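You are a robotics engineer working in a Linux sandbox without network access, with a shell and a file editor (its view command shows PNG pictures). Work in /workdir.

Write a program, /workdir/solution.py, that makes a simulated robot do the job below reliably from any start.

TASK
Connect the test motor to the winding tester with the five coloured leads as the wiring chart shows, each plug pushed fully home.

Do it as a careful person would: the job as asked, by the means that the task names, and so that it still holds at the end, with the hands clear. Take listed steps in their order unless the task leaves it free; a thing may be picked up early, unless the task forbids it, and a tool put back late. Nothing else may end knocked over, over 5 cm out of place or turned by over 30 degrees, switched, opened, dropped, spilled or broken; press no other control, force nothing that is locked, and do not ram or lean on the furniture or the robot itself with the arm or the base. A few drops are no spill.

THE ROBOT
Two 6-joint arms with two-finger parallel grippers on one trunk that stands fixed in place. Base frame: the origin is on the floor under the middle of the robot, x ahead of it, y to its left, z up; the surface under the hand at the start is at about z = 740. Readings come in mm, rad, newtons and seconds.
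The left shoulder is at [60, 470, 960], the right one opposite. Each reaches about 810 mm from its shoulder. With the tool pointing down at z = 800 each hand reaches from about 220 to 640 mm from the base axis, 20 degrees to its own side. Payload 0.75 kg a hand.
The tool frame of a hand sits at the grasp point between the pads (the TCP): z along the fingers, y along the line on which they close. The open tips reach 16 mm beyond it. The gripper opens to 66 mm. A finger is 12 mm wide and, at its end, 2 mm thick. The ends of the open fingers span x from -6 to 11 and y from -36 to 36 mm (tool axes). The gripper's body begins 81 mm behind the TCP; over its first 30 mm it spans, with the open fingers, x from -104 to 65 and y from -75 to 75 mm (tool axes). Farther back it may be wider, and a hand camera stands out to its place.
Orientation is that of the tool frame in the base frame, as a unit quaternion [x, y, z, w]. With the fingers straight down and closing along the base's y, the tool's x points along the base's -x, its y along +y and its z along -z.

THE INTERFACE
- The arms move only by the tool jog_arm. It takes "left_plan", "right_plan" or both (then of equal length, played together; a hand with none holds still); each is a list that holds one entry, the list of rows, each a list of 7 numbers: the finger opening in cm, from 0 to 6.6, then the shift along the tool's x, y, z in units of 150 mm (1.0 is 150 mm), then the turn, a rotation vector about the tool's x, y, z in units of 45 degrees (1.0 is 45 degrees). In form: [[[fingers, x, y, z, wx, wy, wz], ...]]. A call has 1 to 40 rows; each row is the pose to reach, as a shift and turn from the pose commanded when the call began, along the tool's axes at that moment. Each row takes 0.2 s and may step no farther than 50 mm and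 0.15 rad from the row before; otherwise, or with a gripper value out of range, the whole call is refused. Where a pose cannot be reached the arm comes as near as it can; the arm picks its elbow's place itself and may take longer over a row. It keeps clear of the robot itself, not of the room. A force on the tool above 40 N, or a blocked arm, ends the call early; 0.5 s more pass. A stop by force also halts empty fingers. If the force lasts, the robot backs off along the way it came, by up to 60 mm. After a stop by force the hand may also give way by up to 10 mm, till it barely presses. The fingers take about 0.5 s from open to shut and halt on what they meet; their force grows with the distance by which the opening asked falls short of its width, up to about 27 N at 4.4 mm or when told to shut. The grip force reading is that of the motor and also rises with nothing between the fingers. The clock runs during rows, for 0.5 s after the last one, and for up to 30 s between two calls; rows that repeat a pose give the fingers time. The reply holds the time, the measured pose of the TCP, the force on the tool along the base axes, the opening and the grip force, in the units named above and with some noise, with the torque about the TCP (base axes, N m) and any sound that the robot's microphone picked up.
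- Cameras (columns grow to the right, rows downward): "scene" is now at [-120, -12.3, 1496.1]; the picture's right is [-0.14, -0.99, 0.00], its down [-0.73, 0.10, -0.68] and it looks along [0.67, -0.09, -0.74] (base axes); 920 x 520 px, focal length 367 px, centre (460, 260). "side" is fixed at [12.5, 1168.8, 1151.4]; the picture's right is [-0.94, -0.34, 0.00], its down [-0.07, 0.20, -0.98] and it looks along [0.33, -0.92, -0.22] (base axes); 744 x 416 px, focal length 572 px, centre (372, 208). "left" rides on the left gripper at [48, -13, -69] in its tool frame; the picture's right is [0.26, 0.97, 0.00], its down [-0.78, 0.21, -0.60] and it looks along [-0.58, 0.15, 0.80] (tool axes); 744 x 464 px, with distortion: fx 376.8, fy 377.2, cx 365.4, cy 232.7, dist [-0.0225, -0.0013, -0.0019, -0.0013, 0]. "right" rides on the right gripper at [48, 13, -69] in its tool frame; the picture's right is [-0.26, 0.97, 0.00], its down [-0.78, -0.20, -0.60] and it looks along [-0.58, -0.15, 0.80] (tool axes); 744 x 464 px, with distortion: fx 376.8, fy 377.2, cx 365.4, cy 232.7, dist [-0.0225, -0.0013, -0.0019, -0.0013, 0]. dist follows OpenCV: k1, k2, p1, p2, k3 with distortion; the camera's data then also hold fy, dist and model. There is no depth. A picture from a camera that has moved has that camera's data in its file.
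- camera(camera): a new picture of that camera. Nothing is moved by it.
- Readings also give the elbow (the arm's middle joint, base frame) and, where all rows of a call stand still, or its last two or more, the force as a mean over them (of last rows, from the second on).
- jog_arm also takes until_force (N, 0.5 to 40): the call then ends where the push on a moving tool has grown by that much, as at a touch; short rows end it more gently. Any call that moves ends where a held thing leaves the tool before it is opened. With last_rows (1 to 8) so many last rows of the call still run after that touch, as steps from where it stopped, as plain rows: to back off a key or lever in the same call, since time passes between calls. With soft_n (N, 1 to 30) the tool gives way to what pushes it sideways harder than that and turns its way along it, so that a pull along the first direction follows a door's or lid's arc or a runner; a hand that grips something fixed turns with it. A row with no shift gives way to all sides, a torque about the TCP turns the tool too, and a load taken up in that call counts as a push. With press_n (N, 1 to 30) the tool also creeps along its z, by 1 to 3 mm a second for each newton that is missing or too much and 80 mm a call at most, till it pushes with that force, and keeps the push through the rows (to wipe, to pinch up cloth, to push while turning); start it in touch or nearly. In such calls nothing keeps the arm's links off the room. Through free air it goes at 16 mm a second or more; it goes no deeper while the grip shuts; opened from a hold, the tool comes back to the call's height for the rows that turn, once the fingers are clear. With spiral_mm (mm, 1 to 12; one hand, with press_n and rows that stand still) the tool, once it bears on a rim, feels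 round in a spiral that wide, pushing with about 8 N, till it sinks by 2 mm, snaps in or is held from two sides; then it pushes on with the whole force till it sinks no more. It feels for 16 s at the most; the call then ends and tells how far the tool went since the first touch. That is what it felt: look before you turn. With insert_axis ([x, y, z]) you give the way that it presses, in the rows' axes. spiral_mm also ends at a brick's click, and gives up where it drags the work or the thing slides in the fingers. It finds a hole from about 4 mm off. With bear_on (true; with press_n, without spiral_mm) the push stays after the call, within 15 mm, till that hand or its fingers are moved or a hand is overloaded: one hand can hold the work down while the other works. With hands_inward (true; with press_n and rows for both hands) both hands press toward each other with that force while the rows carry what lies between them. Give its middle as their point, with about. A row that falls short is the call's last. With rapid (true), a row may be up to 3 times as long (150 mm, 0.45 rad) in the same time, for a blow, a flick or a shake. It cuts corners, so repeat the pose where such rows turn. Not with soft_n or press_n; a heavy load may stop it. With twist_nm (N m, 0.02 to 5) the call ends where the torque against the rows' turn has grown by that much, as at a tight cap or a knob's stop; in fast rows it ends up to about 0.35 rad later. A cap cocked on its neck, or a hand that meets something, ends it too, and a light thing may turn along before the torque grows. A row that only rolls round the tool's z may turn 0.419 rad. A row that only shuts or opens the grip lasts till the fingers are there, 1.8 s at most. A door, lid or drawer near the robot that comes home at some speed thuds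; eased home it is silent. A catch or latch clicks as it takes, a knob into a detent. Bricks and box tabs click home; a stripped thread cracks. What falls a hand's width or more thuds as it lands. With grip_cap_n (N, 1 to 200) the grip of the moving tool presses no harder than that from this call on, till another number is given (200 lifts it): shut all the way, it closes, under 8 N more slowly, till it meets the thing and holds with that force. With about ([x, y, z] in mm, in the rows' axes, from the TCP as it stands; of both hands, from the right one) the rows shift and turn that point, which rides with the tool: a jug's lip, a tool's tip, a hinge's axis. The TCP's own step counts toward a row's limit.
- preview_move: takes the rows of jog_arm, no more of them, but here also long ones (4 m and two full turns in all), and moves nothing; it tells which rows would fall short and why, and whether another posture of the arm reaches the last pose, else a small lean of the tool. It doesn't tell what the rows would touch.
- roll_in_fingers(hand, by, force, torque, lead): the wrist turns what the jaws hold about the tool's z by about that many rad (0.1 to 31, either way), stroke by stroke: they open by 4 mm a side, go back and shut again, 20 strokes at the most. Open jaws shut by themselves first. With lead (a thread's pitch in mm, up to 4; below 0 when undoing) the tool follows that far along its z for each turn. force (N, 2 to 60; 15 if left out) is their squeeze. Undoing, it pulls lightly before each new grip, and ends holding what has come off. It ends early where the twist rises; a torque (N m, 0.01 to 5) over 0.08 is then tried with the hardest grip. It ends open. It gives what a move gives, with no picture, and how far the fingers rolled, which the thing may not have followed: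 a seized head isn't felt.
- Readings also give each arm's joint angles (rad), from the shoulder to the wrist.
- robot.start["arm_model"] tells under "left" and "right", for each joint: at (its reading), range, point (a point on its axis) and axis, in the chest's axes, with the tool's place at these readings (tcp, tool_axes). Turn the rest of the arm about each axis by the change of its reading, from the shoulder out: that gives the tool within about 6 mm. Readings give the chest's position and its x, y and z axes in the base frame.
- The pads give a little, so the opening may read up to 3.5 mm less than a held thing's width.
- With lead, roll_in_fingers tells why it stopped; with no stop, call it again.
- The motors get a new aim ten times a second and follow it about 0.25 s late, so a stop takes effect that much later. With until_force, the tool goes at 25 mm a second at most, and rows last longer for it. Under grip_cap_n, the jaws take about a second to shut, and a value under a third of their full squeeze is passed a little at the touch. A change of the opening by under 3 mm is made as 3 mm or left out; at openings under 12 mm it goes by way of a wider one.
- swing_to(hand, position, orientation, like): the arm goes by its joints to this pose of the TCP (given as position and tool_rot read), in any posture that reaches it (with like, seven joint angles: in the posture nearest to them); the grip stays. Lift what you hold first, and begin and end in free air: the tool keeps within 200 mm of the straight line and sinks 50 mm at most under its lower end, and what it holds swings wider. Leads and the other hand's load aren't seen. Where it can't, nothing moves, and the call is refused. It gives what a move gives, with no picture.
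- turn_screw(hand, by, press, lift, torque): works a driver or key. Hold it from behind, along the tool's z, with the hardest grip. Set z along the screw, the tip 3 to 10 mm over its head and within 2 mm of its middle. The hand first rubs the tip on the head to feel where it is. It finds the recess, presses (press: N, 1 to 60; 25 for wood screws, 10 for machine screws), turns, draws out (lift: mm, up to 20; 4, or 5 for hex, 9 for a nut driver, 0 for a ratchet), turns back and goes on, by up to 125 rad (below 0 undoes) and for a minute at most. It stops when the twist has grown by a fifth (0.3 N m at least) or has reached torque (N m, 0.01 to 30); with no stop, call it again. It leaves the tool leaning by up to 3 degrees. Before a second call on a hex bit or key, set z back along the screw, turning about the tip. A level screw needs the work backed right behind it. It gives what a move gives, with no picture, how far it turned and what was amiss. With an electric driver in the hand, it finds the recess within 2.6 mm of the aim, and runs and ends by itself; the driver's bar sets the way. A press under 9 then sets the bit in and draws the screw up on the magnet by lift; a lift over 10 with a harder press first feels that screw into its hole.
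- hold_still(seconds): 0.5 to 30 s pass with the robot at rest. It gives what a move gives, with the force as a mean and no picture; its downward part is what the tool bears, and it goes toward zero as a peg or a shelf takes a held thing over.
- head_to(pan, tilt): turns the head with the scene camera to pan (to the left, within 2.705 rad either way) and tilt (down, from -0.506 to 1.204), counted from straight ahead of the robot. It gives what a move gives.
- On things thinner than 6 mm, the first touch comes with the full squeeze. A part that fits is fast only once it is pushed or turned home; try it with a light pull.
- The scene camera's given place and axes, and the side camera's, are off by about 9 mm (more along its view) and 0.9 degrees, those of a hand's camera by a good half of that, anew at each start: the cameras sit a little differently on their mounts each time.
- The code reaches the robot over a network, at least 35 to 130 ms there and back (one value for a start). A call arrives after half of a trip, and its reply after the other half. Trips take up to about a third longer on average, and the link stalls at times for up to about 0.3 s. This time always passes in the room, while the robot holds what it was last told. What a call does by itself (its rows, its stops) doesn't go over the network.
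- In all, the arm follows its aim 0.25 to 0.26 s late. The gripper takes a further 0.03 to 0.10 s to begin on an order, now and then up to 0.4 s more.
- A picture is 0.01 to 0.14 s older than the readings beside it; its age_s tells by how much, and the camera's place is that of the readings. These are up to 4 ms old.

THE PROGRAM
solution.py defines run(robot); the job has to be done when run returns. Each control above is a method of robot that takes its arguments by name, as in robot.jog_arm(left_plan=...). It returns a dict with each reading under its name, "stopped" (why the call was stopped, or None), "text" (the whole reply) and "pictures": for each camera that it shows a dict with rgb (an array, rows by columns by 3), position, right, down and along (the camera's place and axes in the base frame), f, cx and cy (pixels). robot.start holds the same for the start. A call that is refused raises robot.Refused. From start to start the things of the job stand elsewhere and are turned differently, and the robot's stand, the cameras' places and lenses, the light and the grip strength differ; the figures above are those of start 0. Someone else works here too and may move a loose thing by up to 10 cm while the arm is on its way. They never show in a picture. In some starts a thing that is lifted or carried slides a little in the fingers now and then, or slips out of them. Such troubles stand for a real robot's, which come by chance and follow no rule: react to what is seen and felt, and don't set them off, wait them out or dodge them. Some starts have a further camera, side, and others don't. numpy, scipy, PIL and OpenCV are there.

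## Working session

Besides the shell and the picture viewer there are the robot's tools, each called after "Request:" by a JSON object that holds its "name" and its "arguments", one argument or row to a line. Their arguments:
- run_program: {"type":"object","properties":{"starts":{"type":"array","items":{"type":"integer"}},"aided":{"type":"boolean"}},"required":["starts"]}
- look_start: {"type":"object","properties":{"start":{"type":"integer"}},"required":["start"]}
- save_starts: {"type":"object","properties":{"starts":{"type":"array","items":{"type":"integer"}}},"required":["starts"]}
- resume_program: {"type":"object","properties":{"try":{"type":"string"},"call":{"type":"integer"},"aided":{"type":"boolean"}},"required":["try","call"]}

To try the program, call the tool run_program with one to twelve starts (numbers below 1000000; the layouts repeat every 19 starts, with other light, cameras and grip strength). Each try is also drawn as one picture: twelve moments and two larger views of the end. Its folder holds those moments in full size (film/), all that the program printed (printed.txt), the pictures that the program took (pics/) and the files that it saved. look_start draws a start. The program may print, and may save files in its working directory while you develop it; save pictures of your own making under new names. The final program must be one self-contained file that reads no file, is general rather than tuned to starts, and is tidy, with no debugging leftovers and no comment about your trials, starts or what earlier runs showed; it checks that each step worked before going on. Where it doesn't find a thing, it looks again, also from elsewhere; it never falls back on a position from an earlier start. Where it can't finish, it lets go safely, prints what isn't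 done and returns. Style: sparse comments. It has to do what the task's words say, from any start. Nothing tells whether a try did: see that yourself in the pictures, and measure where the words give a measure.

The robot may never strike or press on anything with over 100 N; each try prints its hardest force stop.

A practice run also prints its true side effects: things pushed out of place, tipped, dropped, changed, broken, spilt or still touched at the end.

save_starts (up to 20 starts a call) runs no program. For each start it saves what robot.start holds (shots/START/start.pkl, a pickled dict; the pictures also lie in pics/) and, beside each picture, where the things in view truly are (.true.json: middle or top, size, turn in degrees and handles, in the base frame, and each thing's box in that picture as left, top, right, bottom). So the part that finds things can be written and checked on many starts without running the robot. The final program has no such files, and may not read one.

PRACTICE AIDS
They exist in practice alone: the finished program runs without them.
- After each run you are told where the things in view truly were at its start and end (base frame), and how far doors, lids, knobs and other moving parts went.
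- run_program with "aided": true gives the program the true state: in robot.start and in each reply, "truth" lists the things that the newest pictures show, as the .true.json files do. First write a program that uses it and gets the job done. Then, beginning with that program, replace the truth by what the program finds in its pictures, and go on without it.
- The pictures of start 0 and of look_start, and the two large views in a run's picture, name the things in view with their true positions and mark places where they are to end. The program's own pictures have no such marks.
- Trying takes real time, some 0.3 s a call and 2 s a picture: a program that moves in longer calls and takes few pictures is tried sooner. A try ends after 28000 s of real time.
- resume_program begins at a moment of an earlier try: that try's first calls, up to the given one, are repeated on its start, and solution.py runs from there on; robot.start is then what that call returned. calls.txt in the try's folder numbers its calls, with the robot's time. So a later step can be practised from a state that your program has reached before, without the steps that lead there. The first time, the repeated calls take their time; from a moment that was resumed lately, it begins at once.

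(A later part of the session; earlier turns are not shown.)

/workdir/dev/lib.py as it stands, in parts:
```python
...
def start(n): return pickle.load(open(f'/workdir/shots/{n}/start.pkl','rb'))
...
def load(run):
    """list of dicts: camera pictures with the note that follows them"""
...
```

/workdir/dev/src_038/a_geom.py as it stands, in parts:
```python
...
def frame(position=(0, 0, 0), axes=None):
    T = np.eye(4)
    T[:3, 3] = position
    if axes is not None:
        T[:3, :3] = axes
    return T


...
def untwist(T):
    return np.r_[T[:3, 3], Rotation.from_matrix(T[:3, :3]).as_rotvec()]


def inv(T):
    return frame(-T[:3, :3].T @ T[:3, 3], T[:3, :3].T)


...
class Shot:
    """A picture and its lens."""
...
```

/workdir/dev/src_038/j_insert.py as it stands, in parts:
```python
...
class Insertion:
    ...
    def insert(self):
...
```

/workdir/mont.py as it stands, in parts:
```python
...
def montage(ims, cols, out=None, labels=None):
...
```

Request:
{"name": "run_program", "arguments": {
  "starts": [140,141,142,143,144,145,146,147,148,163,168,177]
}}

```text
start 140: the program ran to its end; ended at 760 s after 695 calls; force stops 0; side effects: none; picture: runs/041_start140/film.png
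truly, at the start (base frame, mm): red test lead middle [362.0, 48.0, 743.0]; red plug middle [412.0, 364.0, 747.0], turned -9.0 degrees; red plug middle [311.0, -269.0, 747.0], turned -9.0 degrees; yellow test lead middle [279.0, -112.0, 743.0]; yellow plug middle [270.0, 202.0, 747.0], turned 6.0 degrees; yellow plug middle [284.0, -428.0, 747.0], turned -12.0 degrees; blue test lead middle [419.0, -49.0, 743.0]; blue plug middle [430.0, 271.0, 747.0], turned -2.0 degrees; blue plug middle [408.0, -370.0, 747.0], turned -2.0 degrees; black test lead middle [468.0, 7.0, 743.0]; black plug middle [475.0, 328.0, 747.0], turned -1.0 degrees; black plug middle [462.0, -313.0, 747.0], turned -1.0 degrees; green test lead middle [291.0, -9.0, 744.0]; green plug middle [294.0, 307.0, 747.0], turned -1.0 degrees; green plug middle [259.0, -320.0, 747.0], turned -9.0 degrees; winding tester middle [619.0, 129.0, 802.0], turned -87.0 degrees
truly, at the end (base frame, mm): red test lead middle [364.0, 22.0, 757.0]; red plug middle [515.0, 205.0, 782.0], turned -87.0 degrees; red plug middle [508.0, -153.0, 782.0], turned 85.0 degrees; yellow test lead middle [376.0, -25.0, 760.0]; yellow plug middle [517.0, 165.0, 782.0], turned -87.0 degrees; yellow plug middle [511.0, -114.0, 782.0], turned 85.0 degrees; blue test lead middle [371.0, -72.0, 756.0]; blue plug middle [519.0, 125.0, 782.0], turned -87.0 degrees; blue plug middle [501.0, -233.0, 782.0], turned 85.0 degrees; black test lead middle [368.0, -63.0, 757.0]; black plug middle [521.0, 85.0, 782.0], turned -87.0 degrees; black plug middle [497.0, -273.0, 782.0], turned 85.0 degrees; green test lead middle [359.0, -36.0, 757.0]; green plug middle [523.0, 45.0, 782.0], turned -87.0 degrees; green plug middle [504.0, -193.0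, 782.0], turned 85.0 degrees; thumb nut middle [355.0, 450.0, 747.0], turned -90.0 degrees
PTC: the black plug is not held well enough
W: the blue plug is not held well enough
All ten plugs are home.

start 141: the program ran to its end; ended at 745 s after 689 calls; force stops 0; side effects: none; picture: runs/041_start141/film.png
truly, at the start (base frame, mm): red test lead middle [449.0, 174.0, 743.0]; red plug middle [502.0, 489.0, 747.0], turned -11.0 degrees; red plug middle [389.0, -139.0, 747.0], turned -14.0 degrees; yellow test lead middle [296.0, 60.0, 743.0]; yellow plug middle [372.0, 363.0, 747.0], turned -32.0 degrees; yellow plug middle [289.0, -259.0, 747.0], turned -2.0 degrees; blue test lead middle [484.0, 67.0, 743.0]; blue plug middle [446.0, 385.0, 747.0], turned 7.0 degrees; blue plug middle [521.0, -251.0, 747.0], turned 7.0 degrees; black test lead middle [425.0, 92.0, 743.0]; black plug middle [406.0, 411.0, 747.0], turned 9.0 degrees; black plug middle [459.0, -224.0, 747.0], turned 3.0 degrees; green test lead middle [302.0, 196.0, 743.0]; green plug middle [289.0, 513.0, 747.0], turned -2.0 degrees; green plug middle [323.0, -122.0, 747.0], turned 5.0 degrees; test motor middle [600.0, -27.0, 810.0], turned -88.0 degrees
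truly, at the end (base frame, mm): red test lead middle [372.0, 169.0, 756.0]; red plug middle [513.0, 342.0, 782.0], turned -96.0 degrees; red plug middle [494.0, 9.0, 782.0], turned 92.0 degrees; yellow test lead middle [342.0, 160.0, 760.0]; yellow plug middle [509.0, 303.0, 782.0], turned -97.0 degrees; yellow plug middle [493.0, 49.0, 782.0], turned 92.0 degrees; blue test lead middle [351.0, 114.0, 759.0]; blue plug middle [505.0, 263.0, 782.0], turned -96.0 degrees; blue plug middle [497.0, -70.0, 782.0], turned 92.0 degrees; black test lead middle [367.0, 72.0, 756.0]; black plug middle [500.0, 223.0, 782.0], turned -96.0 degrees; black plug middle [498.0, -110.0, 782.0], turned 92.0 degrees; green test lead middle [341.0, 114.0, 758.0]; green plug middle [496.0, 183.0, 782.0], turned -96.0 degrees; green plug middle [495.0, -30.0, 782.0], turned 92.0 degrees; varnish pot middle [390.0, -575.0, 767.0], turned -90.0 degrees
All ten plugs are home.

start 142: the program ran to its end; ended at 642 s after 627 calls; force stops 0; side effects: none; picture: runs/041_start142/film.png
truly, at the start (base frame, mm): red test lead middle [380.0, 67.0, 743.0]; red plug middle [377.0, 387.0, 747.0], turned 0.0 degrees; red plug middle [401.0, -253.0, 749.0], turned 9.0 degrees; yellow test lead middle [279.0, -29.0, 743.0]; yellow plug middle [297.0, 291.0, 747.0], turned -3.0 degrees; yellow plug middle [261.0, -349.0, 747.0], turned -3.0 degrees; blue test lead middle [413.0, -66.0, 743.0]; blue plug middle [411.0, 254.0, 747.0], turned 0.0 degrees; blue plug middle [415.0, -387.0, 747.0], turned 0.0 degrees; black test lead middle [481.0, -48.0, 743.0]; black plug middle [473.0, 272.0, 747.0], turned 1.0 degrees; black plug middle [489.0, -369.0, 747.0],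 turned 1.0 degrees; green test lead middle [362.0, -62.0, 743.0]; green plug middle [355.0, 258.0, 747.0], turned 1.0 degrees; green plug middle [370.0, -383.0, 747.0], turned 2.0 degrees; winding tester middle [621.0, 149.0, 802.0], turned -96.0 degrees
truly, at the end (base frame, mm): red test lead middle [386.0, 56.0, 755.0]; red plug middle [531.0, 240.0, 782.0], turned -96.0 degrees; red plug middle [524.0, -85.0, 782.0], turned 93.0 degrees; yellow test lead middle [366.0, 75.0, 756.0]; yellow plug middle [527.0, 200.0, 782.0], turned -96.0 degrees; yellow plug middle [522.0, -45.0, 782.0], turned 93.0 degrees; blue test lead middle [378.0, 13.0, 756.0]; blue plug middle [523.0, 160.0, 782.0], turned -96.0 degrees; blue plug middle [528.0, -165.0, 782.0], turned 93.0 degrees; black test lead middle [388.0, -54.0, 754.0]; black plug middle [518.0, 121.0, 782.0], turned -96.0 degrees; black plug middle [530.0, -205.0, 782.0], turned 93.0 degrees; green test lead middle [359.0, 2.0, 756.0]; green plug middle [514.0, 81.0, 782.0], turned -97.0 degrees; green plug middle [526.0, -125.0, 782.0], turned 93.0 degrees; thumb nut middle [355.0, 500.0, 747.0], turned -90.0 degrees
All ten plugs are home.

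start 143: the program ran to its end; ended at 728 s after 675 calls; force stops 0; side effects: none; picture: runs/041_start143/film.png
truly, at the start (base frame, mm): red test lead middle [468.0, 85.0, 743.0]; red plug middle [508.0, 401.0, 747.0], turned -10.0 degrees; red plug middle [457.0, -235.0, 747.0], turned -1.0 degrees; yellow test lead middle [292.0, -60.0, 744.0]; yellow plug middle [372.0, 246.0, 748.0], turned -25.0 degrees; yellow plug middle [283.0, -379.0, 747.0], turned 1.0 degrees; blue test lead middle [352.0, 62.0, 743.0]; blue plug middle [342.0, 382.0, 747.0], turned 2.0 degrees; blue plug middle [362.0, -258.0, 747.0], turned 2.0 degrees; black test lead middle [498.0, -42.0, 744.0]; black plug middle [467.0, 276.0, 747.0], turned 2.0 degrees; black plug middle [535.0, -360.0, 747.0], turned 6.0 degrees; green test lead middle [284.0, 66.0, 743.0]; green plug middle [264.0, 381.0, 747.0], turned 2.0 degrees; green plug middle [306.0, -251.0, 747.0], turned 5.0 degrees; test motor middle [645.0, -191.0, 810.0], turned -94.0 degrees
truly, at the end (base frame, mm): red test lead middle [411.0, 66.0, 757.0]; red plug middle [540.0, 217.0, 782.0], turned -97.0 degrees; red plug middle [543.0, -145.0, 782.0], turned 87.0 degrees; yellow test lead middle [386.0, 36.0, 756.0]; yellow plug middle [535.0, 177.0, 782.0], turned -96.0 degrees; yellow plug middle [546.0, -105.0, 782.0], turned 86.0 degrees; blue test lead middle [388.0, -38.0, 759.0]; blue plug middle [530.0, 137.0, 782.0], turned -96.0 degrees; blue plug middle [538.0, -224.0, 782.0], turned 86.0 degrees; black test lead middle [413.0, -49.0, 757.0]; black plug middle [526.0, 97.0, 782.0], turned -97.0 degrees; black plug middle [536.0, -265.0, 782.0], turned 87.0 degrees; green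 test lead middle [372.0, -46.0, 755.0]; green plug middle [522.0, 58.0, 782.0], turned -97.0 degrees; green plug middle [541.0, -185.0, 782.0], turned 87.0 degrees; thumb nut middle [355.0, 500.0, 747.0], turned -90.0 degrees
All ten plugs are home.

start 144: the program ran to its end; ended at 796 s after 726 calls; force stops 0; side effects: none; picture: runs/041_start144/film.png
truly, at the start (base frame, mm): red test lead middle [378.0, 31.0, 743.0]; red plug middle [367.0, 352.0, 747.0], turned 2.0 degrees; red plug middle [389.0, -289.0, 747.0], turned 2.0 degrees; yellow test lead middle [346.0, -89.0, 743.0]; yellow plug middle [301.0, 229.0, 747.0], turned 8.0 degrees; yellow plug middle [391.0, -406.0, 747.0], turned 8.0 degrees; blue test lead middle [440.0, -33.0, 743.0]; blue plug middle [437.0, 287.0, 747.0], turned 0.0 degrees; blue plug middle [442.0, -353.0, 747.0], turned 0.0 degrees; black test lead middle [479.0, -75.0, 743.0]; black plug middle [474.0, 245.0, 747.0], turned 1.0 degrees; black plug middle [484.0, -396.0, 747.0], turned 1.0 degrees; green test lead middle [296.0, 8.0, 743.0]; green plug middle [264.0, 326.0, 747.0], turned 6.0 degrees; green plug middle [327.0, -311.0, 747.0], turned 6.0 degrees; winding tester middle [618.0, 86.0, 802.0], turned -87.0 degrees
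truly, at the end (base frame, mm): red test lead middle [375.0, -5.0, 756.0]; red plug middle [515.0, 161.0, 782.0], turned -87.0 degrees; red plug middle [512.0, -196.0, 782.0], turned 84.0 degrees; yellow test lead middle [357.0, -25.0, 759.0]; yellow plug middle [517.0, 121.0, 782.0], turned -87.0 degrees; yellow plug middle [517.0, -156.0, 782.0], turned 84.0 degrees; blue test lead middle [375.0, -76.0, 758.0]; blue plug middle [519.0, 81.0, 782.0], turned -87.0 degrees; blue plug middle [503.0, -275.0, 782.0], turned -97.0 degrees; black test lead middle [381.0, -152.0, 754.0]; black plug middle [521.0, 41.0, 782.0], turned -87.0 degrees; black plug middle [499.0, -315.0, 782.0], turned 83.0 degrees; green test lead middle [358.0, -82.0, 758.0]; green plug middle [523.0, 1.0, 782.0], turned -87.0 degrees; green plug middle [508.0, -235.0, 782.0], turned 84.0 degrees; thumb nut middle [355.0, 450.0, 747.0], turned -90.0 degrees
PTC: the arm was stopped
PTC: the black plug is not held well enough
All ten plugs are home.

start 145: the program ran to its end; ended at 829 s after 738 calls; force stops 0; side effects: none; picture: runs/041_start145/film.png
truly, at the start (base frame, mm): red test lead middle [398.0, -108.0, 743.0]; red plug middle [367.0, 210.0, 747.0], turned 18.0 degrees; red plug middle [399.0, -429.0, 747.0], turned 1.0 degrees; yellow test lead middle [355.0, 20.0, 743.0]; yellow plug middle [415.0, 334.0, 747.0], turned -10.0 degrees; yellow plug middle [303.0, -296.0, 747.0], turned -9.0 degrees; blue test lead middle [374.0, 34.0, 744.0]; blue plug middle [309.0, 346.0, 747.0], turned 10.0 degrees; blue plug middle [430.0, -281.0, 747.0], turned 12.0 degrees; black test lead middle [486.0, -2.0, 743.0]; black plug middle [503.0, 318.0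, 747.0], turned -3.0 degrees; black plug middle [469.0, -322.0, 747.0], turned -3.0 degrees; green test lead middle [342.0, 11.0, 744.0]; green plug middle [373.0, 322.0, 747.0], turned -17.0 degrees; green plug middle [361.0, -306.0, 747.0], turned -1.0 degrees; winding tester middle [613.0, 101.0, 802.0], turned -80.0 degrees
truly, at the end (base frame, mm): red test lead middle [372.0, -18.0, 755.0]; red plug middle [501.0, 163.0, 782.0], turned -80.0 degrees; red plug middle [520.0, -127.0, 782.0], turned 84.0 degrees; yellow test lead middle [355.0, 9.0, 758.0]; yellow plug middle [508.0, 123.0, 782.0], turned -80.0 degrees; yellow plug middle [524.0, -87.0, 782.0], turned 84.0 degrees; blue test lead middle [368.0, -28.0, 756.0]; blue plug middle [515.0, 84.0, 782.0], turned -80.0 degrees; blue plug middle [512.0, -207.0, 782.0], turned 84.0 degrees; black test lead middle [376.0, -55.0, 760.0]; black plug middle [522.0, 44.0, 782.0], turned -80.0 degrees; black plug middle [507.0, -246.0, 782.0], turned -96.0 degrees; green test lead middle [363.0, -39.0, 760.0]; green plug middle [529.0, 5.0, 782.0], turned -80.0 degrees; green plug middle [516.0, -167.0, 782.0], turned 84.0 degrees; thumb nut middle [355.0, 450.0, 747.0], turned -90.0 degrees
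T: the black plug is not held well enough
All ten plugs are home.

start 146: the program ran to its end; ended at 735 s after 671 calls; force stops 0; side effects: none; picture: runs/041_start146/film.png
truly, at the start (base frame, mm): red test lead middle [381.0, 83.0, 744.0]; red plug middle [373.0, 403.0, 747.0], turned 0.0 degrees; red plug middle [391.0, -237.0, 747.0], turned 2.0 degrees; yellow test lead middle [269.0, 78.0, 743.0]; yellow plug middle [272.0, 399.0, 747.0], turned -1.0 degrees; yellow plug middle [266.0, -242.0, 747.0], turned -1.0 degrees; blue test lead middle [369.0, 202.0, 743.0]; blue plug middle [421.0, 518.0, 747.0], turned -11.0 degrees; blue plug middle [311.0, -112.0, 747.0], turned -11.0 degrees; black test lead middle [485.0, 112.0, 743.0]; black plug middle [477.0, 433.0, 747.0], turned 1.0 degrees; black plug middle [493.0, -208.0, 747.0], turned 1.0 degrees; green test lead middle [347.0, 167.0, 743.0]; green plug middle [326.0, 483.0, 747.0], turned 5.0 degrees; green plug middle [364.0, -149.0, 747.0], turned 0.0 degrees; test motor middle [635.0, -62.0, 810.0], turned -95.0 degrees
truly, at the end (base frame, mm): red test lead middle [392.0, 112.0, 757.0]; red plug middle [535.0, 305.0, 782.0], turned -87.0 degrees; red plug middle [534.0, -13.0, 782.0], turned 85.0 degrees; yellow test lead middle [377.0, 123.0, 757.0]; yellow plug middle [539.0, 266.0, 782.0], turned -85.0 degrees; yellow plug middle [537.0, 27.0, 782.0], turned 85.0 degrees; blue test lead middle [386.0, 90.0, 757.0]; blue plug middle [543.0, 226.0, 782.0], turned -85.0 degrees; blue plug middle [527.0, -92.0, 782.0], turned 85.0 degrees; black test lead middle [386.0, 60.0, 758.0]; black plug middle [546.0, 186.0, 782.0], turned -85.0 degrees;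 black plug middle [524.0, -132.0, 782.0], turned 85.0 degrees; green test lead middle [387.0, 96.0, 758.0]; green plug middle [550.0, 146.0, 782.0], turned -85.0 degrees; green plug middle [531.0, -53.0, 782.0], turned 85.0 degrees; varnish pot middle [390.0, -575.0, 767.0], turned -90.0 degrees
All ten plugs are home.

start 147: the program ran to its end; ended at 729 s after 683 calls; force stops 0; side effects: none; picture: runs/041_start147/film.png
truly, at the start (base frame, mm): red test lead middle [399.0, 58.0, 743.0]; red plug middle [348.0, 374.0, 747.0], turned 9.0 degrees; red plug middle [454.0, -257.0, 747.0], turned 3.0 degrees; yellow test lead middle [288.0, 29.0, 743.0]; yellow plug middle [282.0, 344.0, 747.0], turned 0.0 degrees; yellow plug middle [312.0, -286.0, 747.0], turned 6.0 degrees; blue test lead middle [432.0, -99.0, 744.0]; blue plug middle [427.0, 218.0, 747.0], turned 1.0 degrees; blue plug middle [436.0, -416.0, 747.0], turned 1.0 degrees; black test lead middle [494.0, -75.0, 743.0]; black plug middle [517.0, 244.0, 747.0], turned -4.0 degrees; black plug middle [472.0, -395.0, 747.0], turned -4.0 degrees; green test lead middle [296.0, -38.0, 745.0]; green plug middle [335.0, 277.0, 747.0], turned -3.0 degrees; green plug middle [266.0, -355.0, 747.0], turned -4.0 degrees
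truly, at the end (base frame, mm): red test lead middle [397.0, 4.0, 756.0]; red plug middle [551.0, 150.0, 782.0], turned -99.0 degrees; red plug middle [528.0, -195.0, 782.0], turned 81.0 degrees; yellow test lead middle [380.0, -9.0, 757.0]; yellow plug middle [545.0, 111.0, 782.0], turned -99.0 degrees; yellow plug middle [534.0, -155.0, 782.0], turned 81.0 degrees; blue test lead middle [383.0, -95.0, 755.0]; blue plug middle [539.0, 71.0, 782.0], turned -99.0 degrees; blue plug middle [516.0, -274.0, 782.0], turned 81.0 degrees; black test lead middle [390.0, -105.0, 756.0]; black plug middle [533.0, 32.0, 782.0], turned -99.0 degrees; black plug middle [510.0, -313.0, 782.0], turned 81.0 degrees; green test lead middle [364.0, -91.0, 758.0]; green plug middle [527.0, -8.0, 782.0], turned -99.0 degrees; green plug middle [522.0, -234.0, 782.0], turned 81.0 degrees; thumb nut middle [355.0, 450.0, 747.0], turned -90.0 degrees
All ten plugs are home.

start 148: the program ran to its end; ended at 814 s after 767 calls; force stops 0; side effects: none; picture: runs/041_start148/film.png
truly, at the start (base frame, mm): red test lead middle [377.0, 11.0, 743.0]; red plug middle [372.0, 331.0, 747.0], turned 1.0 degrees; red plug middle [382.0, -309.0, 747.0], turned 1.0 degrees; yellow test lead middle [274.0, 71.0, 743.0]; yellow plug middle [257.0, 391.0, 747.0], turned 3.0 degrees; yellow plug middle [291.0, -249.0, 747.0], turned 3.0 degrees; blue test lead middle [388.0, 102.0, 744.0]; blue plug middle [421.0, 418.0, 747.0], turned -5.0 degrees; blue plug middle [364.0, -213.0, 747.0], turned 8.0 degrees; black test lead middle [505.0, 48.0, 743.0]; black plug middle [523.0, 368.0, 747.0], turned -3.0 degrees; black plug middle [487.0, -272.0, 747.0], turned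 -3.0 degrees; green test lead middle [310.0, -34.0, 743.0]; green plug middle [312.0, 286.0, 747.0], turned 0.0 degrees; green plug middle [308.0, -355.0, 747.0], turned 0.0 degrees; winding tester middle [641.0, 162.0, 802.0], turned -88.0 degrees
truly, at the end (base frame, mm): red test lead middle [383.0, 45.0, 754.0]; red plug middle [539.0, 239.0, 782.0], turned -88.0 degrees; red plug middle [501.0, -114.0, 782.0], turned 93.0 degrees; yellow test lead middle [363.0, 52.0, 756.0]; yellow plug middle [541.0, 199.0, 782.0], turned -88.0 degrees; yellow plug middle [499.0, -74.0, 782.0], turned 93.0 degrees; blue test lead middle [384.0, 2.0, 757.0]; blue plug middle [541.0, 159.0, 782.0], turned -88.0 degrees; blue plug middle [505.0, -194.0, 782.0], turned 93.0 degrees; black test lead middle [391.0, -27.0, 757.0]; black plug middle [543.0, 119.0, 782.0], turned -88.0 degrees; black plug middle [507.0, -234.0, 782.0], turned 94.0 degrees; green test lead middle [365.0, -11.0, 759.0]; green plug middle [544.0, 79.0, 782.0], turned -89.0 degrees; green plug middle [503.0, -154.0, 782.0], turned -112.0 degrees; thumb nut middle [355.0, 500.0, 747.0], turned -90.0 degrees
T: the black plug is not held well enough
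E: the green plug sits badly in the fingers
PTC: the black plug is not held well enough
All ten plugs are home.

start 163: the program ran to its end; ended at 1176 s after 950 calls; force stops 0; side effects: mo leaflet was pushed out of place; picture: runs/041_start163/film.png
truly, at the start (base frame, mm): red test lead middle [378.0, 31.0, 743.0]; red plug middle [367.0, 352.0, 747.0], turned 2.0 degrees; red plug middle [389.0, -289.0, 747.0], turned 2.0 degrees; yellow test lead middle [346.0, -89.0, 743.0]; yellow plug middle [301.0, 229.0, 747.0], turned 8.0 degrees; yellow plug middle [391.0, -406.0, 747.0], turned 8.0 degrees; blue test lead middle [440.0, -33.0, 743.0]; blue plug middle [437.0, 287.0, 747.0], turned 0.0 degrees; blue plug middle [442.0, -354.0, 747.0], turned 0.0 degrees; black test lead middle [479.0, -75.0, 743.0]; black plug middle [474.0, 245.0, 747.0], turned 1.0 degrees; black plug middle [484.0, -396.0, 747.0], turned 1.0 degrees; green test lead middle [296.0, 7.0, 743.0]; green plug middle [264.0, 326.0, 747.0], turned 6.0 degrees; green plug middle [327.0, -312.0, 747.0], turned 6.0 degrees; winding tester middle [618.0, 86.0, 802.0], turned -87.0 degrees
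truly, at the end (base frame, mm): red test lead middle [366.0, -8.0, 756.0]; red plug middle [515.0, 161.0, 782.0], turned -87.0 degrees; red plug middle [512.0, -196.0, 782.0], turned 84.0 degrees; yellow test lead middle [358.0, -27.0, 757.0]; yellow plug middle [517.0, 121.0, 782.0], turned -87.0 degrees; yellow plug middle [516.0, -156.0, 782.0], turned 84.0 degrees; blue test lead middle [368.0, -75.0, 758.0]; blue plug middle [519.0, 81.0, 782.0], turned -87.0 degrees; blue plug middle [503.0, -275.0, 782.0], turned 84.0 degrees; black test lead middle [369.0, -133.0, 748.0]; black plug middle [365.0, 161.0, 747.0], turned -5.0 degrees; black plug middle [499.0, -315.0, 782.0], turned 84.0 degrees; green test lead middle [354.0, -98.0, 760.0]; green plug middle [523.0, 1.0, 782.0], turned -87.0 degrees; green plug middle [508.0, -236.0, 782.0], turned 84.0 degrees; thumb nut middle [355.0, 450.0, 747.0], turned -90.0 degrees
T: the black plug is not held well enough
T: the black plug is not held well enough
PTC: the arm was stopped
T: the arm was stopped
T: the black plug cannot be found
T: the black plug is not where it was
T: the black plug is not where it was
T: the black plug is not where it was
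T: the black plug is not where it was
T: the black plug is not in the fingers
T: the black plug cannot be found
Not done: black to tester T

start 168: the program ran to its end; ended at 1474 s after 1166 calls; force stops 0; side effects: none; picture: runs/041_start168/film.png
truly, at the start (base frame, mm): red test lead middle [459.0, -30.0, 743.0]; red plug middle [471.0, 291.0, 747.0], turned -1.0 degrees; red plug middle [456.0, -351.0, 747.0], turned 2.0 degrees; yellow test lead middle [279.0, -81.0, 743.0]; yellow plug middle [278.0, 240.0, 747.0], turned 0.0 degrees; yellow plug middle [279.0, -401.0, 747.0], turned 0.0 degrees; blue test lead middle [484.0, -113.0, 743.0]; blue plug middle [446.0, 206.0, 747.0], turned 6.0 degrees; blue plug middle [525.0, -430.0, 747.0], turned 7.0 degrees; black test lead middle [491.0, -123.0, 745.0]; black plug middle [490.0, 181.0, 747.0], turned 22.0 degrees; black plug middle [480.0, -431.0, 747.0], turned 13.0 degrees; green test lead middle [340.0, -105.0, 743.0]; green plug middle [321.0, 215.0, 747.0], turned 4.0 degrees; green plug middle [360.0, -425.0, 747.0], turned 4.0 degrees; winding tester middle [621.0, 10.0, 802.0], turned -84.0 degrees
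truly, at the end (base frame, mm): red test lead middle [380.0, -39.0, 763.0]; red plug middle [514.0, 80.0, 782.0], turned -85.0 degrees; red plug middle [529.0, -214.0, 782.0], turned 90.0 degrees; yellow test lead middle [364.0, -100.0, 757.0]; yellow plug middle [518.0, 40.0, 782.0], turned -84.0 degrees; yellow plug middle [530.0, -174.0, 782.0], turned 90.0 degrees; blue test lead middle [382.0, -129.0, 756.0]; blue plug middle [522.0, 1.0, 782.0], turned -85.0 degrees; blue plug middle [529.0, -294.0, 782.0], turned 90.0 degrees; black test lead middle [385.0, -158.0, 754.0]; black plug middle [526.0, -39.0, 782.0], turned -85.0 degrees; black plug middle [529.0, -334.0, 782.0], turned 90.0 degrees; green test lead middle [373.0, -130.0, 757.0]; green plug middle [530.0, -79.0, 782.0], turned -85.0 degrees; green plug middle [529.0, -254.0, 782.0], turned 90.0 degrees; fan cowl middle [425.0, 450.0, 752.0], turned -90.0 degrees
U: the red plug is not held well enough
T: the black plug cannot be found
T: the black plug cannot be found
T: the black plug is not where it was
T: the black plug is not in the fingers
T: the black plug cannot be found
T: the black plug is not where it was
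E: the tester is not where it was
E: the tester is not where it was
E: the tester is not where it was
E: the tester is not where it was
E: the tester is not where it was
E: the tester is not where it was
E: the tester is not where it was
E: the tester is not where it was
E: the tester is not where it was
E: the tester is not where it was
Not done: green to tester E

start 177: the program ran to its end; ended at 737 s after 717 calls; force stops 0; side effects: none; picture: runs/041_start177/film.png
truly, at the start (base frame, mm): red test lead middle [393.0, 68.0, 743.0]; red plug middle [411.0, 388.0, 747.0], turned -5.0 degrees; red plug middle [379.0, -252.0, 747.0], turned -3.0 degrees; yellow test lead middle [287.0, -50.0, 743.0]; yellow plug middle [225.0, 260.0, 747.0], turned 24.0 degrees; yellow plug middle [292.0, -370.0, 747.0], turned -3.0 degrees; blue test lead middle [419.0, -40.0, 743.0]; blue plug middle [481.0, 272.0, 748.0], turned -21.0 degrees; blue plug middle [416.0, -360.0, 747.0], turned 1.0 degrees; black test lead middle [478.0, -39.0, 743.0]; black plug middle [458.0, 281.0, 747.0], turned 4.0 degrees; black plug middle [497.0, -359.0, 747.0], turned 3.0 degrees; green test lead middle [320.0, 41.0, 743.0]; green plug middle [306.0, 359.0, 747.0], turned 2.0 degrees; green plug middle [332.0, -277.0, 747.0], turned 3.0 degrees; winding tester middle [623.0, 130.0, 802.0], turned -95.0 degrees
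truly, at the end (base frame, mm): red test lead middle [393.0, 26.0, 756.0]; red plug middle [532.0, 219.0, 782.0], turned -95.0 degrees; red plug middle [533.0, -130.0, 782.0], turned 96.0 degrees; yellow test lead middle [371.0, 44.0, 757.0]; yellow plug middle [527.0, 179.0, 782.0], turned -95.0 degrees; yellow plug middle [530.0, -90.0, 782.0], turned 96.0 degrees; blue test lead middle [391.0, -43.0, 757.0]; blue plug middle [524.0, 139.0, 782.0], turned -95.0 degrees; blue plug middle [542.0, -210.0, 782.0], turned 96.0 degrees; black test lead middle [398.0, -67.0, 754.0]; black plug middle [521.0, 99.0, 782.0], turned -95.0 degrees; black plug middle [546.0, -250.0, 782.0], turned 96.0 degrees; green test lead middle [371.0, -30.0, 758.0]; green plug middle [517.0, 59.0, 782.0], turned -95.0 degrees; green plug middle [538.0, -170.0, 782.0], turned 96.0 degrees; thumb nut middle [355.0, 500.0, 747.0], turned -90.0 degrees
All ten plugs are home.
```

```bash
cd /workdir; ls runs/041_start163/pics | grep png | wc -l; ls runs/041_start163/pics | grep png | tail -3; head -3 runs/041_start163/calls.txt; cat runs/041_start163/printed.txt | head -3; cat runs/041_start163/pics/$(ls runs/041_start163/pics | grep json | sed -n 50p); cat mont.py
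```

```text
340
994_left.png
996_left.png
998_left.png
1 2.3 s swing_to
2 2.4 s camera
3 4.8 s swing_to
T: the black plug is not held well enough
T: the black plug is not held well enough
PTC: the arm was stopped
{"position": [484.5, 106.0, 866.6], "right": [0.2979, -0.9391, 0.171], "down": [-0.9527, -0.2813, 0.1143], "along": [-0.0593, -0.197, -0.9786], "f": 376.8, "cx": 365.4, "cy": 232.7, "fy": 377.2, "dist": [-0.0225, -0.0013, -0.0019, -0.0013, 0], "model": "radial", "age_s": 0.023}import sys, cv2, numpy as np
def montage(ims, cols, out=None, labels=None):
    h=max(i.shape[0] for i in ims); w=max(i.shape[1] for i in ims)
    rows=(len(ims)+cols-1)//cols
    M=np.zeros((rows*h,cols*w,3),np.uint8)
    for k,i in enumerate(ims):
        if i.ndim==2: i=cv2.cvtColor(i,cv2.COLOR_GRAY2BGR)
        i=i.copy()
        if labels: cv2.putText(i,str(labels[k]),(4,16),0,0.55,(0,255,255),2)
        M[k//cols*h:k//cols*h+i.shape[0],k%cols*w:k%cols*w+i.shape[1]]=i
    if out: cv2.imwrite(out,M)
    return M
```

View /workdir/runs/041_start163/film.png

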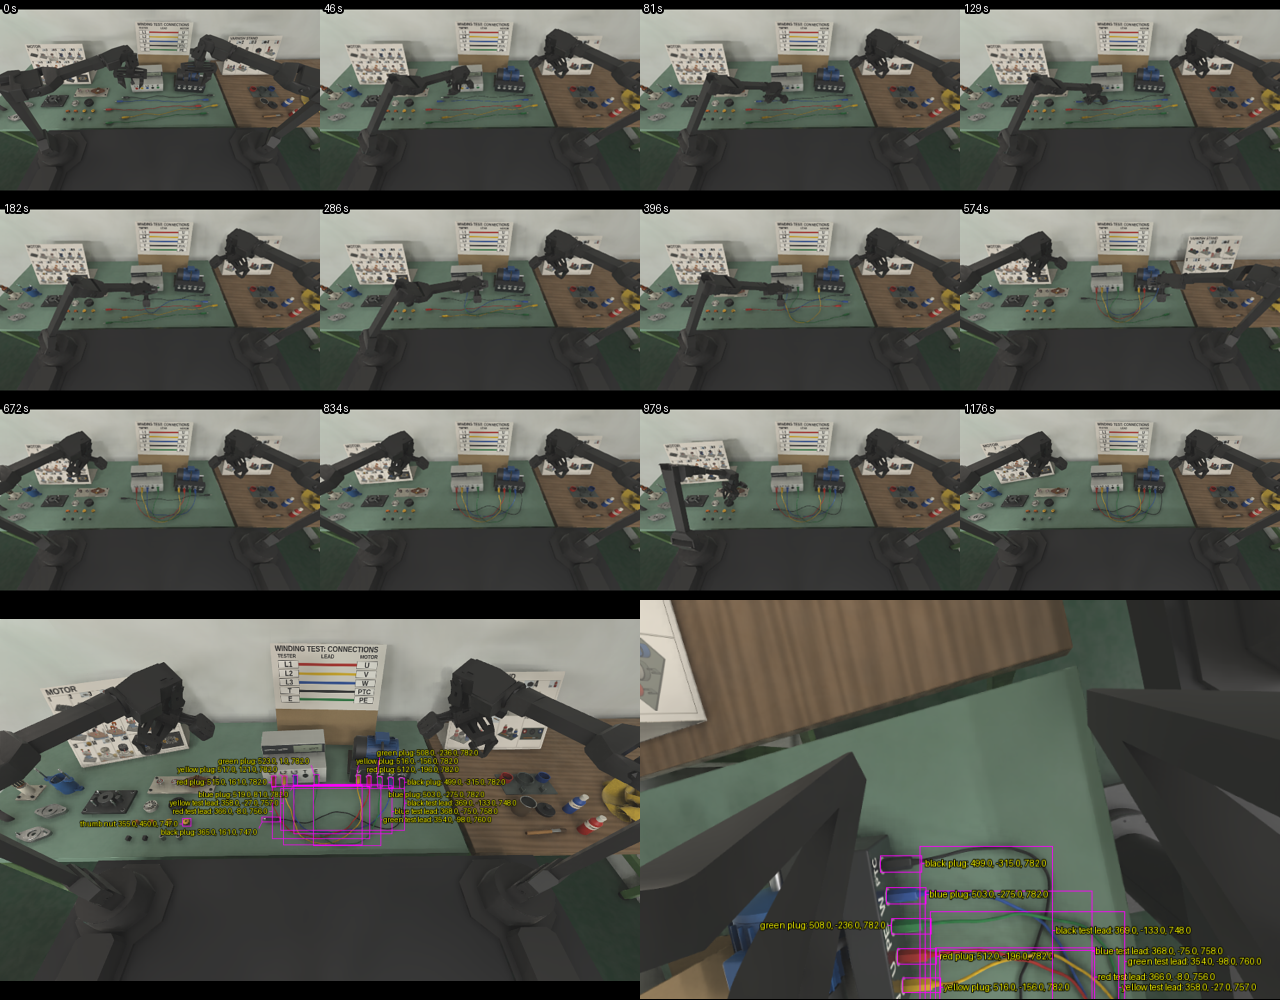

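```bash
cd /workdir/dev; cat > pl.py <<'E'
"""python pl.py RUN [lo hi]: list pictures; python pl.py RUN show cols scale n..."""
import sys,glob,json,cv2,numpy as np
sys.path.insert(0,'/workdir'); from mont import montage
run=sys.argv[1]
F=sorted(glob.glob(f'/workdir/runs/{run}/pics/*.png'),key=lambda f:int(f.split('/')[-1].split('_')[0]))
num=lambda f:int(f.split('/')[-1].split('_')[0])
if sys.argv[2]=='show':
    ims=[];lab=[]
    for n in sys.argv[5:]:
        f=min(F,key=lambda f:abs(num(f)-int(n))); s=float(sys.argv[4])
        im=(255*(cv2.imread(f)/255)**.8).astype(np.uint8); ims.append(cv2.resize(im,None,fx=s,fy=s,interpolation=cv2.INTER_AREA)); lab.append(f.split('/')[-1][:-4])
    montage(ims,int(sys.argv[3]),'/workdir/view/a.png',lab)
else:
    out=[]
    for f in F:
        if int(sys.argv[2])<=num(f)<=int(sys.argv[3]):
            d=json.load(open(f[:-4]+'.json')); out.append('%d%s(%d,%d,%d)'%(num(f),f.split('_')[-1][0],*d['position']))
    print(' '.join(out))
E
python pl.py 041_start163 0 170; echo; python pl.py 041_start163 880 2000; ls ../runs/041_start163/pics | tail -2
```

```text
0s(-125,-1,1487) 0l(281,116,1085) 0r(262,-160,1125) 0s(279,230,1803) 2l(359,398,1146) 4r(360,-400,1147) 5s(-125,-1,1487) 8l(435,87,991) 10s(-125,-1,1487) 13r(421,-219,992) 15r(440,-210,997) 19l(356,404,1153) 21l(357,271,1151) 23l(419,340,1156) 26l(319,137,1150) 30r(359,-403,1153) 32r(360,-274,1153) 36l(416,191,950) 38l(445,206,952) 42l(446,203,953) 45l(442,280,856) 48l(453,285,843) 56l(455,286,851) 67l(433,223,844) 74l(431,236,854) 87l(426,220,953) 91l(416,212,952) 95l(423,232,868) 97l(434,239,849) 106l(433,242,852) 107l(433,242,852) 110l(428,216,968) 112l(451,62,987) 128l(393,223,954) 130l(401,254,955) 133l(401,254,954) 137l(400,278,869) 139l(410,282,849) 147l(407,289,852) 148l(407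,289,852) 150l(408,261,968) 152l(452,98,984) 155l(463,102,906) 157l(476,104,863) 159l(484,106,866) 161l(487,104,866) 163l(480,104,864) 165l(483,105,868) 167l(487,105,865) 170l(480,105,867)

881l(356,402,1154) 883l(359,274,1152) 885l(418,338,1152) 887l(311,108,953) 890l(325,119,953) 893l(329,149,874) 900l(355,402,1156) 902l(355,273,1152) 904l(421,340,1154) 906l(318,137,1152) 908l(308,122,952) 910l(354,404,1156) 912l(358,272,1152) 914l(420,341,1153) 916l(321,139,1151) 918l(401,51,1150) 920l(287,329,1157) 922l(586,557,951) 924l(643,556,952) 926l(670,621,954) 928l(676,538,955) 931l(672,573,950) 934l(627,613,852) 936l(637,608,827) 943l(653,613,828) 950l(356,403,1155) 952l(355,270,1152) 954l(420,340,1155) 956l(319,136,1150) 958l(402,52,1153) 960l(284,332,1155) 962l(354,405,1155) 964l(356,271,1151) 966l(311,105,952) 969l(324,121,953) 971l(357,406,1153) 973l(356,271,1152) 977l(420,635,957) 981l(396,509,957) 983l(378,488,957) 985l(391,452,954) 992l(457,101,989) 994l(460,39,984) 996l(458,140,983) 998l(451,181,988) 1001r(434,-270,992) 1003r(432,-251,994) 1005r(435,-210,995) 1007r(441,-148,994) 1009r(442,-191,998)
998_left.json
998_left.png
```

```bash
cd /workdir/dev; python pl.py 041_start163 760 880; python pl.py 041_start163 show 3 0.65 881 883 887 890 893 906 920 922 936
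```

```text
768l(353,407,1156) 770l(355,270,1149) 772l(574,526,954) 774l(603,560,956) 777l(614,605,875) 779l(633,607,849) 787l(655,582,949) 789l(669,630,950) 791l(353,402,1159) 793l(356,270,1154) 797l(418,632,957) 801l(396,504,955) 803l(393,453,955) 809l(381,512,958) 814l(412,505,871) 821l(358,402,1152) 823l(355,273,1153) 827l(422,634,959) 831l(395,509,956) 833l(391,460,953) 836l(375,511,956) 840l(395,479,871) 846l(355,404,1156) 848l(356,271,1153) 852l(419,635,957) 856l(397,507,954) 858l(392,452,955) 861l(377,511,960) 865l(399,479,874) 871l(355,404,1156) 873l(356,273,1153) 877l(423,636,956)
```

View /workdir/view/a.png

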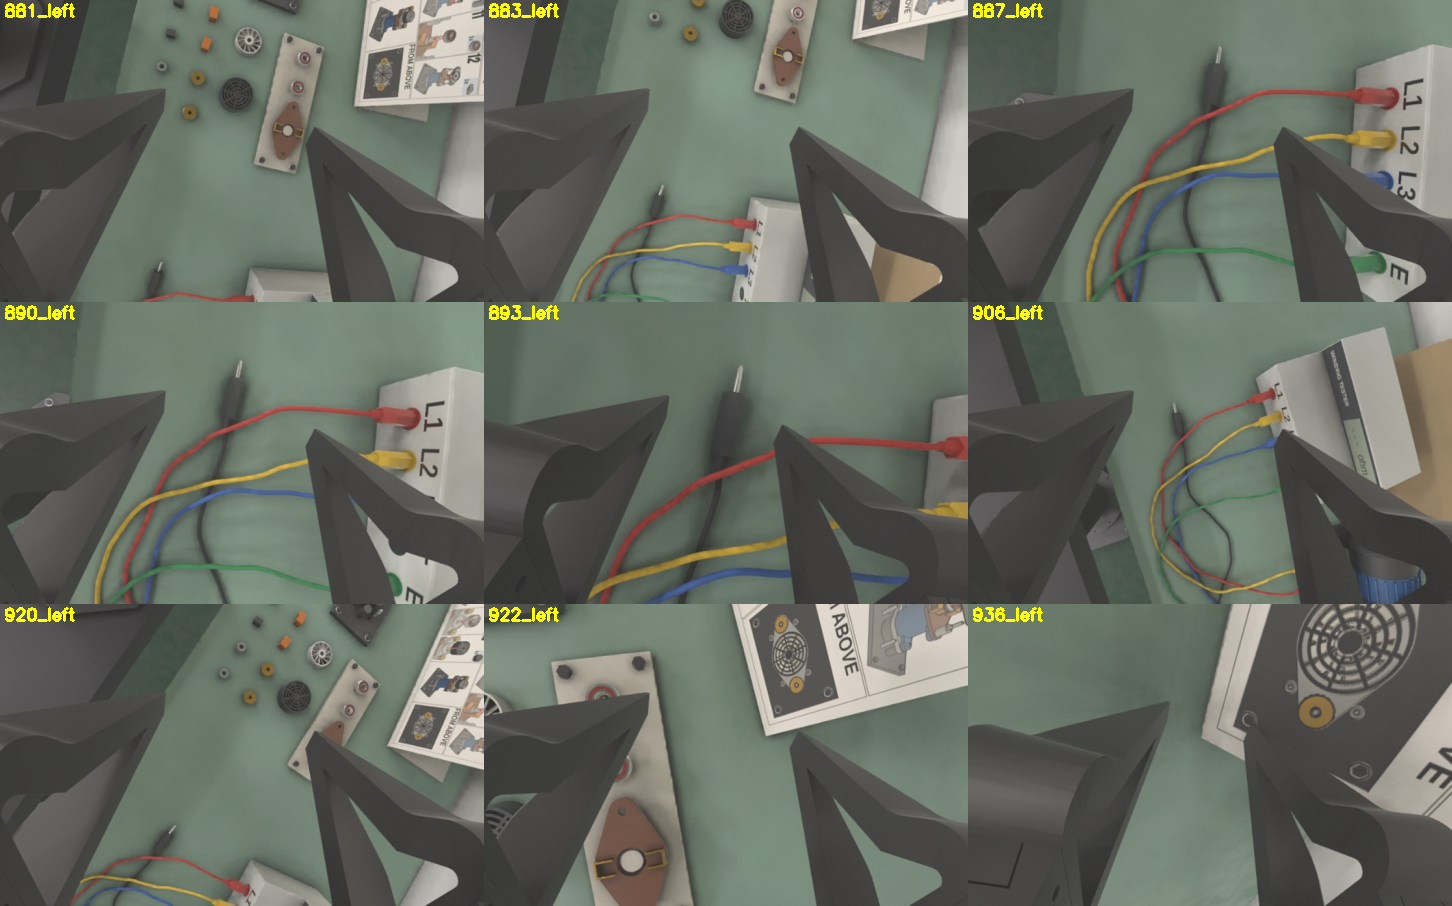

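```bash
cd /workdir/dev; sed -n '/^class Shot/,/^def /p' ../src/a_geom.py | head -50; sed -n '/^class Ground/,$p' ../src/h_plan.py; python - <<'E'
from lib import *
for n in (0,1,2):
    s=start(n); sh=Shot(s['pictures']['left']); T=frame(s['left_position'],Rot.from_quat(s['left_tool_rot']).as_matrix()); print(untwist(inv(T)@sh.pose).round(3))
E
```

```text
class Shot:
    """A picture and its lens."""

    def __init__(self, data):
        self.image = cv2.GaussianBlur(np.asarray(data["rgb"], np.float32), (0, 0), 0.6)
        self.height, self.width = self.image.shape[:2]
        self.fingers = np.zeros((self.height, self.width), np.uint8)
        self.focal = np.array([data["f"], data.get("fy", data["f"])], float)
        self.centre = np.array([data["cx"], data["cy"]], float)
        self.dist = np.asarray(data.get("dist", np.zeros(5)), float)
        axes = np.array([data["right"], data["down"], data["along"]], float).T
        self.pose = frame(data["position"], Rotation.from_matrix(axes).as_matrix())

    def project(self, points):
        depth = np.maximum(points[..., 2], 5.0)
        x, y = np.clip(points[..., 0] / depth, -2, 2), np.clip(points[..., 1] / depth, -2, 2)
        k1, k2, p1, p2, k3 = self.dist
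        r2 = x * x + y * y
        gain = 1 + r2 * (k1 + r2 * (k2 + r2 * k3))
        u = x * gain + 2 * p1 * x * y + p2 * (r2 + 2 * x * x)
        v = y * gain + 2 * p2 * x * y + p1 * (r2 + 2 * y * y)
        return np.stack([u, v], -1) * self.focal + self.centre

    def see(self, points):
        return self.project(apply(inv(self.pose), points))

    def inside(self, uv, margin=3):
        return ((uv >= margin) & (uv <= np.array([self.width, self.height]) - 1 - margin)).all(-1)
class Ground:
    """What lies around a plug, in the plug's frame, from one picture."""

    def __init__(self, shot, colour, plug):
        maps = colour_maps(shot)
        self.others = {name: layer for name, layer in maps.items() if name != colour}
        for name, shadow in (("other", 7), ("black", 13)):
            if name != colour:
                own = cv2.dilate(maps[colour], cv2.getStructuringElement(cv2.MORPH_ELLIPSE, (shadow, shadow))) > 0.3
                self.others[name] = (maps[name] * ~own).astype(np.float32)
        self.busy = cv2.blur(np.maximum.reduce([*self.others.values(), (shot.fingers > 0).astype(np.float32)]), (3, 3))
        del self.others["other"]
        self.shot, self.plug, self.own = shot, plug, maps[colour]

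    def sample(self, points, layer=None):
        uv = self.shot.see(apply(self.plug, np.asarray(points) - [0, 0, 3]))
        return np.where(self.shot.inside(uv), lookup(self.busy if layer is None else layer, uv), layer is None)

    def room(self):
        """Free width from the plug's axis to its left and right, where the fingers go."""
        widths = np.arange(9.5, 22)
        taken = [self.sample([patch(np.arange(-25, -7, 2), [side * w]) for w in widths]) for side in (1, -1)]
        return [np.append(widths[(t > 0.6).sum(1) >= 2], 22.0)[0] for t in taken]

    def crowded(self):
        """Whether a cable lies where the fingers go, or runs lengthwise under the plug."""
        ends = [patch(np.arange(start, start + 19, 1.5), np.arange(-12, 13, 1.5)) for start in (-8, -47)]
        under = any(all((self.sample(end, layer) > 0.6).sum() > 7 for end in ends) for layer in self.others.values())
        return under or min(self.room()) < 13

    def covered(self):
        """Whether something lies across the plug's body."""
        return self.sample([patch((x,), (-4, -2, 0, 2, 4)) for x in np.arange(-31, -4)], self.own).mean(1).min() < 0.4

    def straddle(self):
        """Opening and sideways offset that keep the fingers off the neighbours."""
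        left, right = np.clip(np.array(self.room()) - 4.5, 10.5, 15)
        return left + right, (left - right) / 2

    def neighbour(self):
        """The colour that crowds the plug most."""
        points = patch(np.arange(-44, 8, 2), np.arange(-14, 15, 2))
        return max(self.others, key=lambda name: self.sample(points, self.others[name]).sum())

    def cover(self):
        """The colour of a lead that lies across this plug or its cable, or None."""
        labels = cv2.connectedComponents(np.uint8(self.own > 0.25))[1]
        start = self.shot.see(apply(self.plug, [-4, 0, 3]))
        u, v = np.clip(start, 0, [self.shot.width - 1, self.shot.height - 1]).astype(int)
        if not labels[v, u]:
            return None
        pixels = np.argwhere(labels == labels[v, u])[:, ::-1]
        end = pixels[np.linalg.norm(pixels - start, axis=1).argmax()] + lattice((4, 9), (4, 9))[:, :2]
        seen = {name: lookup(layer, end).mean() for name, layer in self.others.items()}
        return max(seen, key=seen.get) if max(seen.values()) > 0.12 else None

    def places(self, sign):
        """Poses nearby where the plug might be laid, the most promising first."""
        moves = lattice((80, 17), (120, 37))[:, :3]
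        needs = np.vstack([patch(np.arange(-44, 16, 6), (-7, -3.5, 0, 3.5, 7)), patch(np.arange(-28, -3, 4), np.arange(-18, 19, 3))])
        options = []
        for yaw in sign * np.radians(np.arange(10, 111, 10)):
            swing = wrap(yaw - heading(self.plug))
            pivot = frame([-BODY / 2, 0, 0]) @ turn([0, 0, swing]) @ frame([BODY / 2, 0, 0])
            clutter = self.sample(moves[:, None] + apply(pivot, needs)) @ np.where(np.abs(needs[:, 1]) < 13, 1, 0.4)
            cost = 12 * clutter + np.linalg.norm(moves, axis=1) + np.maximum(moves[:, 0], 0) + 70 * abs(swing)
            options += zip(cost, (self.plug @ frame(move) @ pivot for move in moves))
        return [pose for _, pose in sorted(options, key=lambda option: option[0]) if pose[0, 3] > 280]

    def stretches(self, reach):
        """Bare, straight stretches of the plug's own cable, the nearest first, each as the pose of a plug to be pinched there."""
        spots = lattice((reach, reach + 1), (reach, reach + 1))[:, :3] + PINCH
        spots = spots[self.sample(spots, self.own) > 0.6]
        if len(spots) == 0:
            return []
        line, flanks = patch(np.arange(-10, 11, 2.5), (-0.8, 0.8)), patch(np.arange(-8, 9, 4), (-12, -9, -6, 6, 9, 12))
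        yaws, faults = np.radians(np.arange(-90, 90, 6)), []
        for yaw in yaws:
            along, beside = (spots[:, None] + apply(turn([0, 0, yaw]), points) for points in (line, flanks))
            faults.append(1 - self.sample(along, self.own).mean(1) + 2 * (self.sample(beside) + self.sample(beside, self.own)).mean(1))
        fault, yaw = np.min(faults, 0), yaws[np.argmin(faults, 0)]
        order = np.argsort(np.linalg.norm(spots - PINCH, axis=1) + 60 * fault)
        return [self.plug @ yawed(spots[k], yaw[k]) @ frame(-PINCH) for k in order if fault[k] < 0.45]
[ 48.44 -12.21 -68.89  -0.54  -0.42   1.26]
[ 47.61 -12.08 -69.23  -0.54  -0.42   1.26]
[ 47.78 -12.06 -68.79  -0.55  -0.42   1.26]
```

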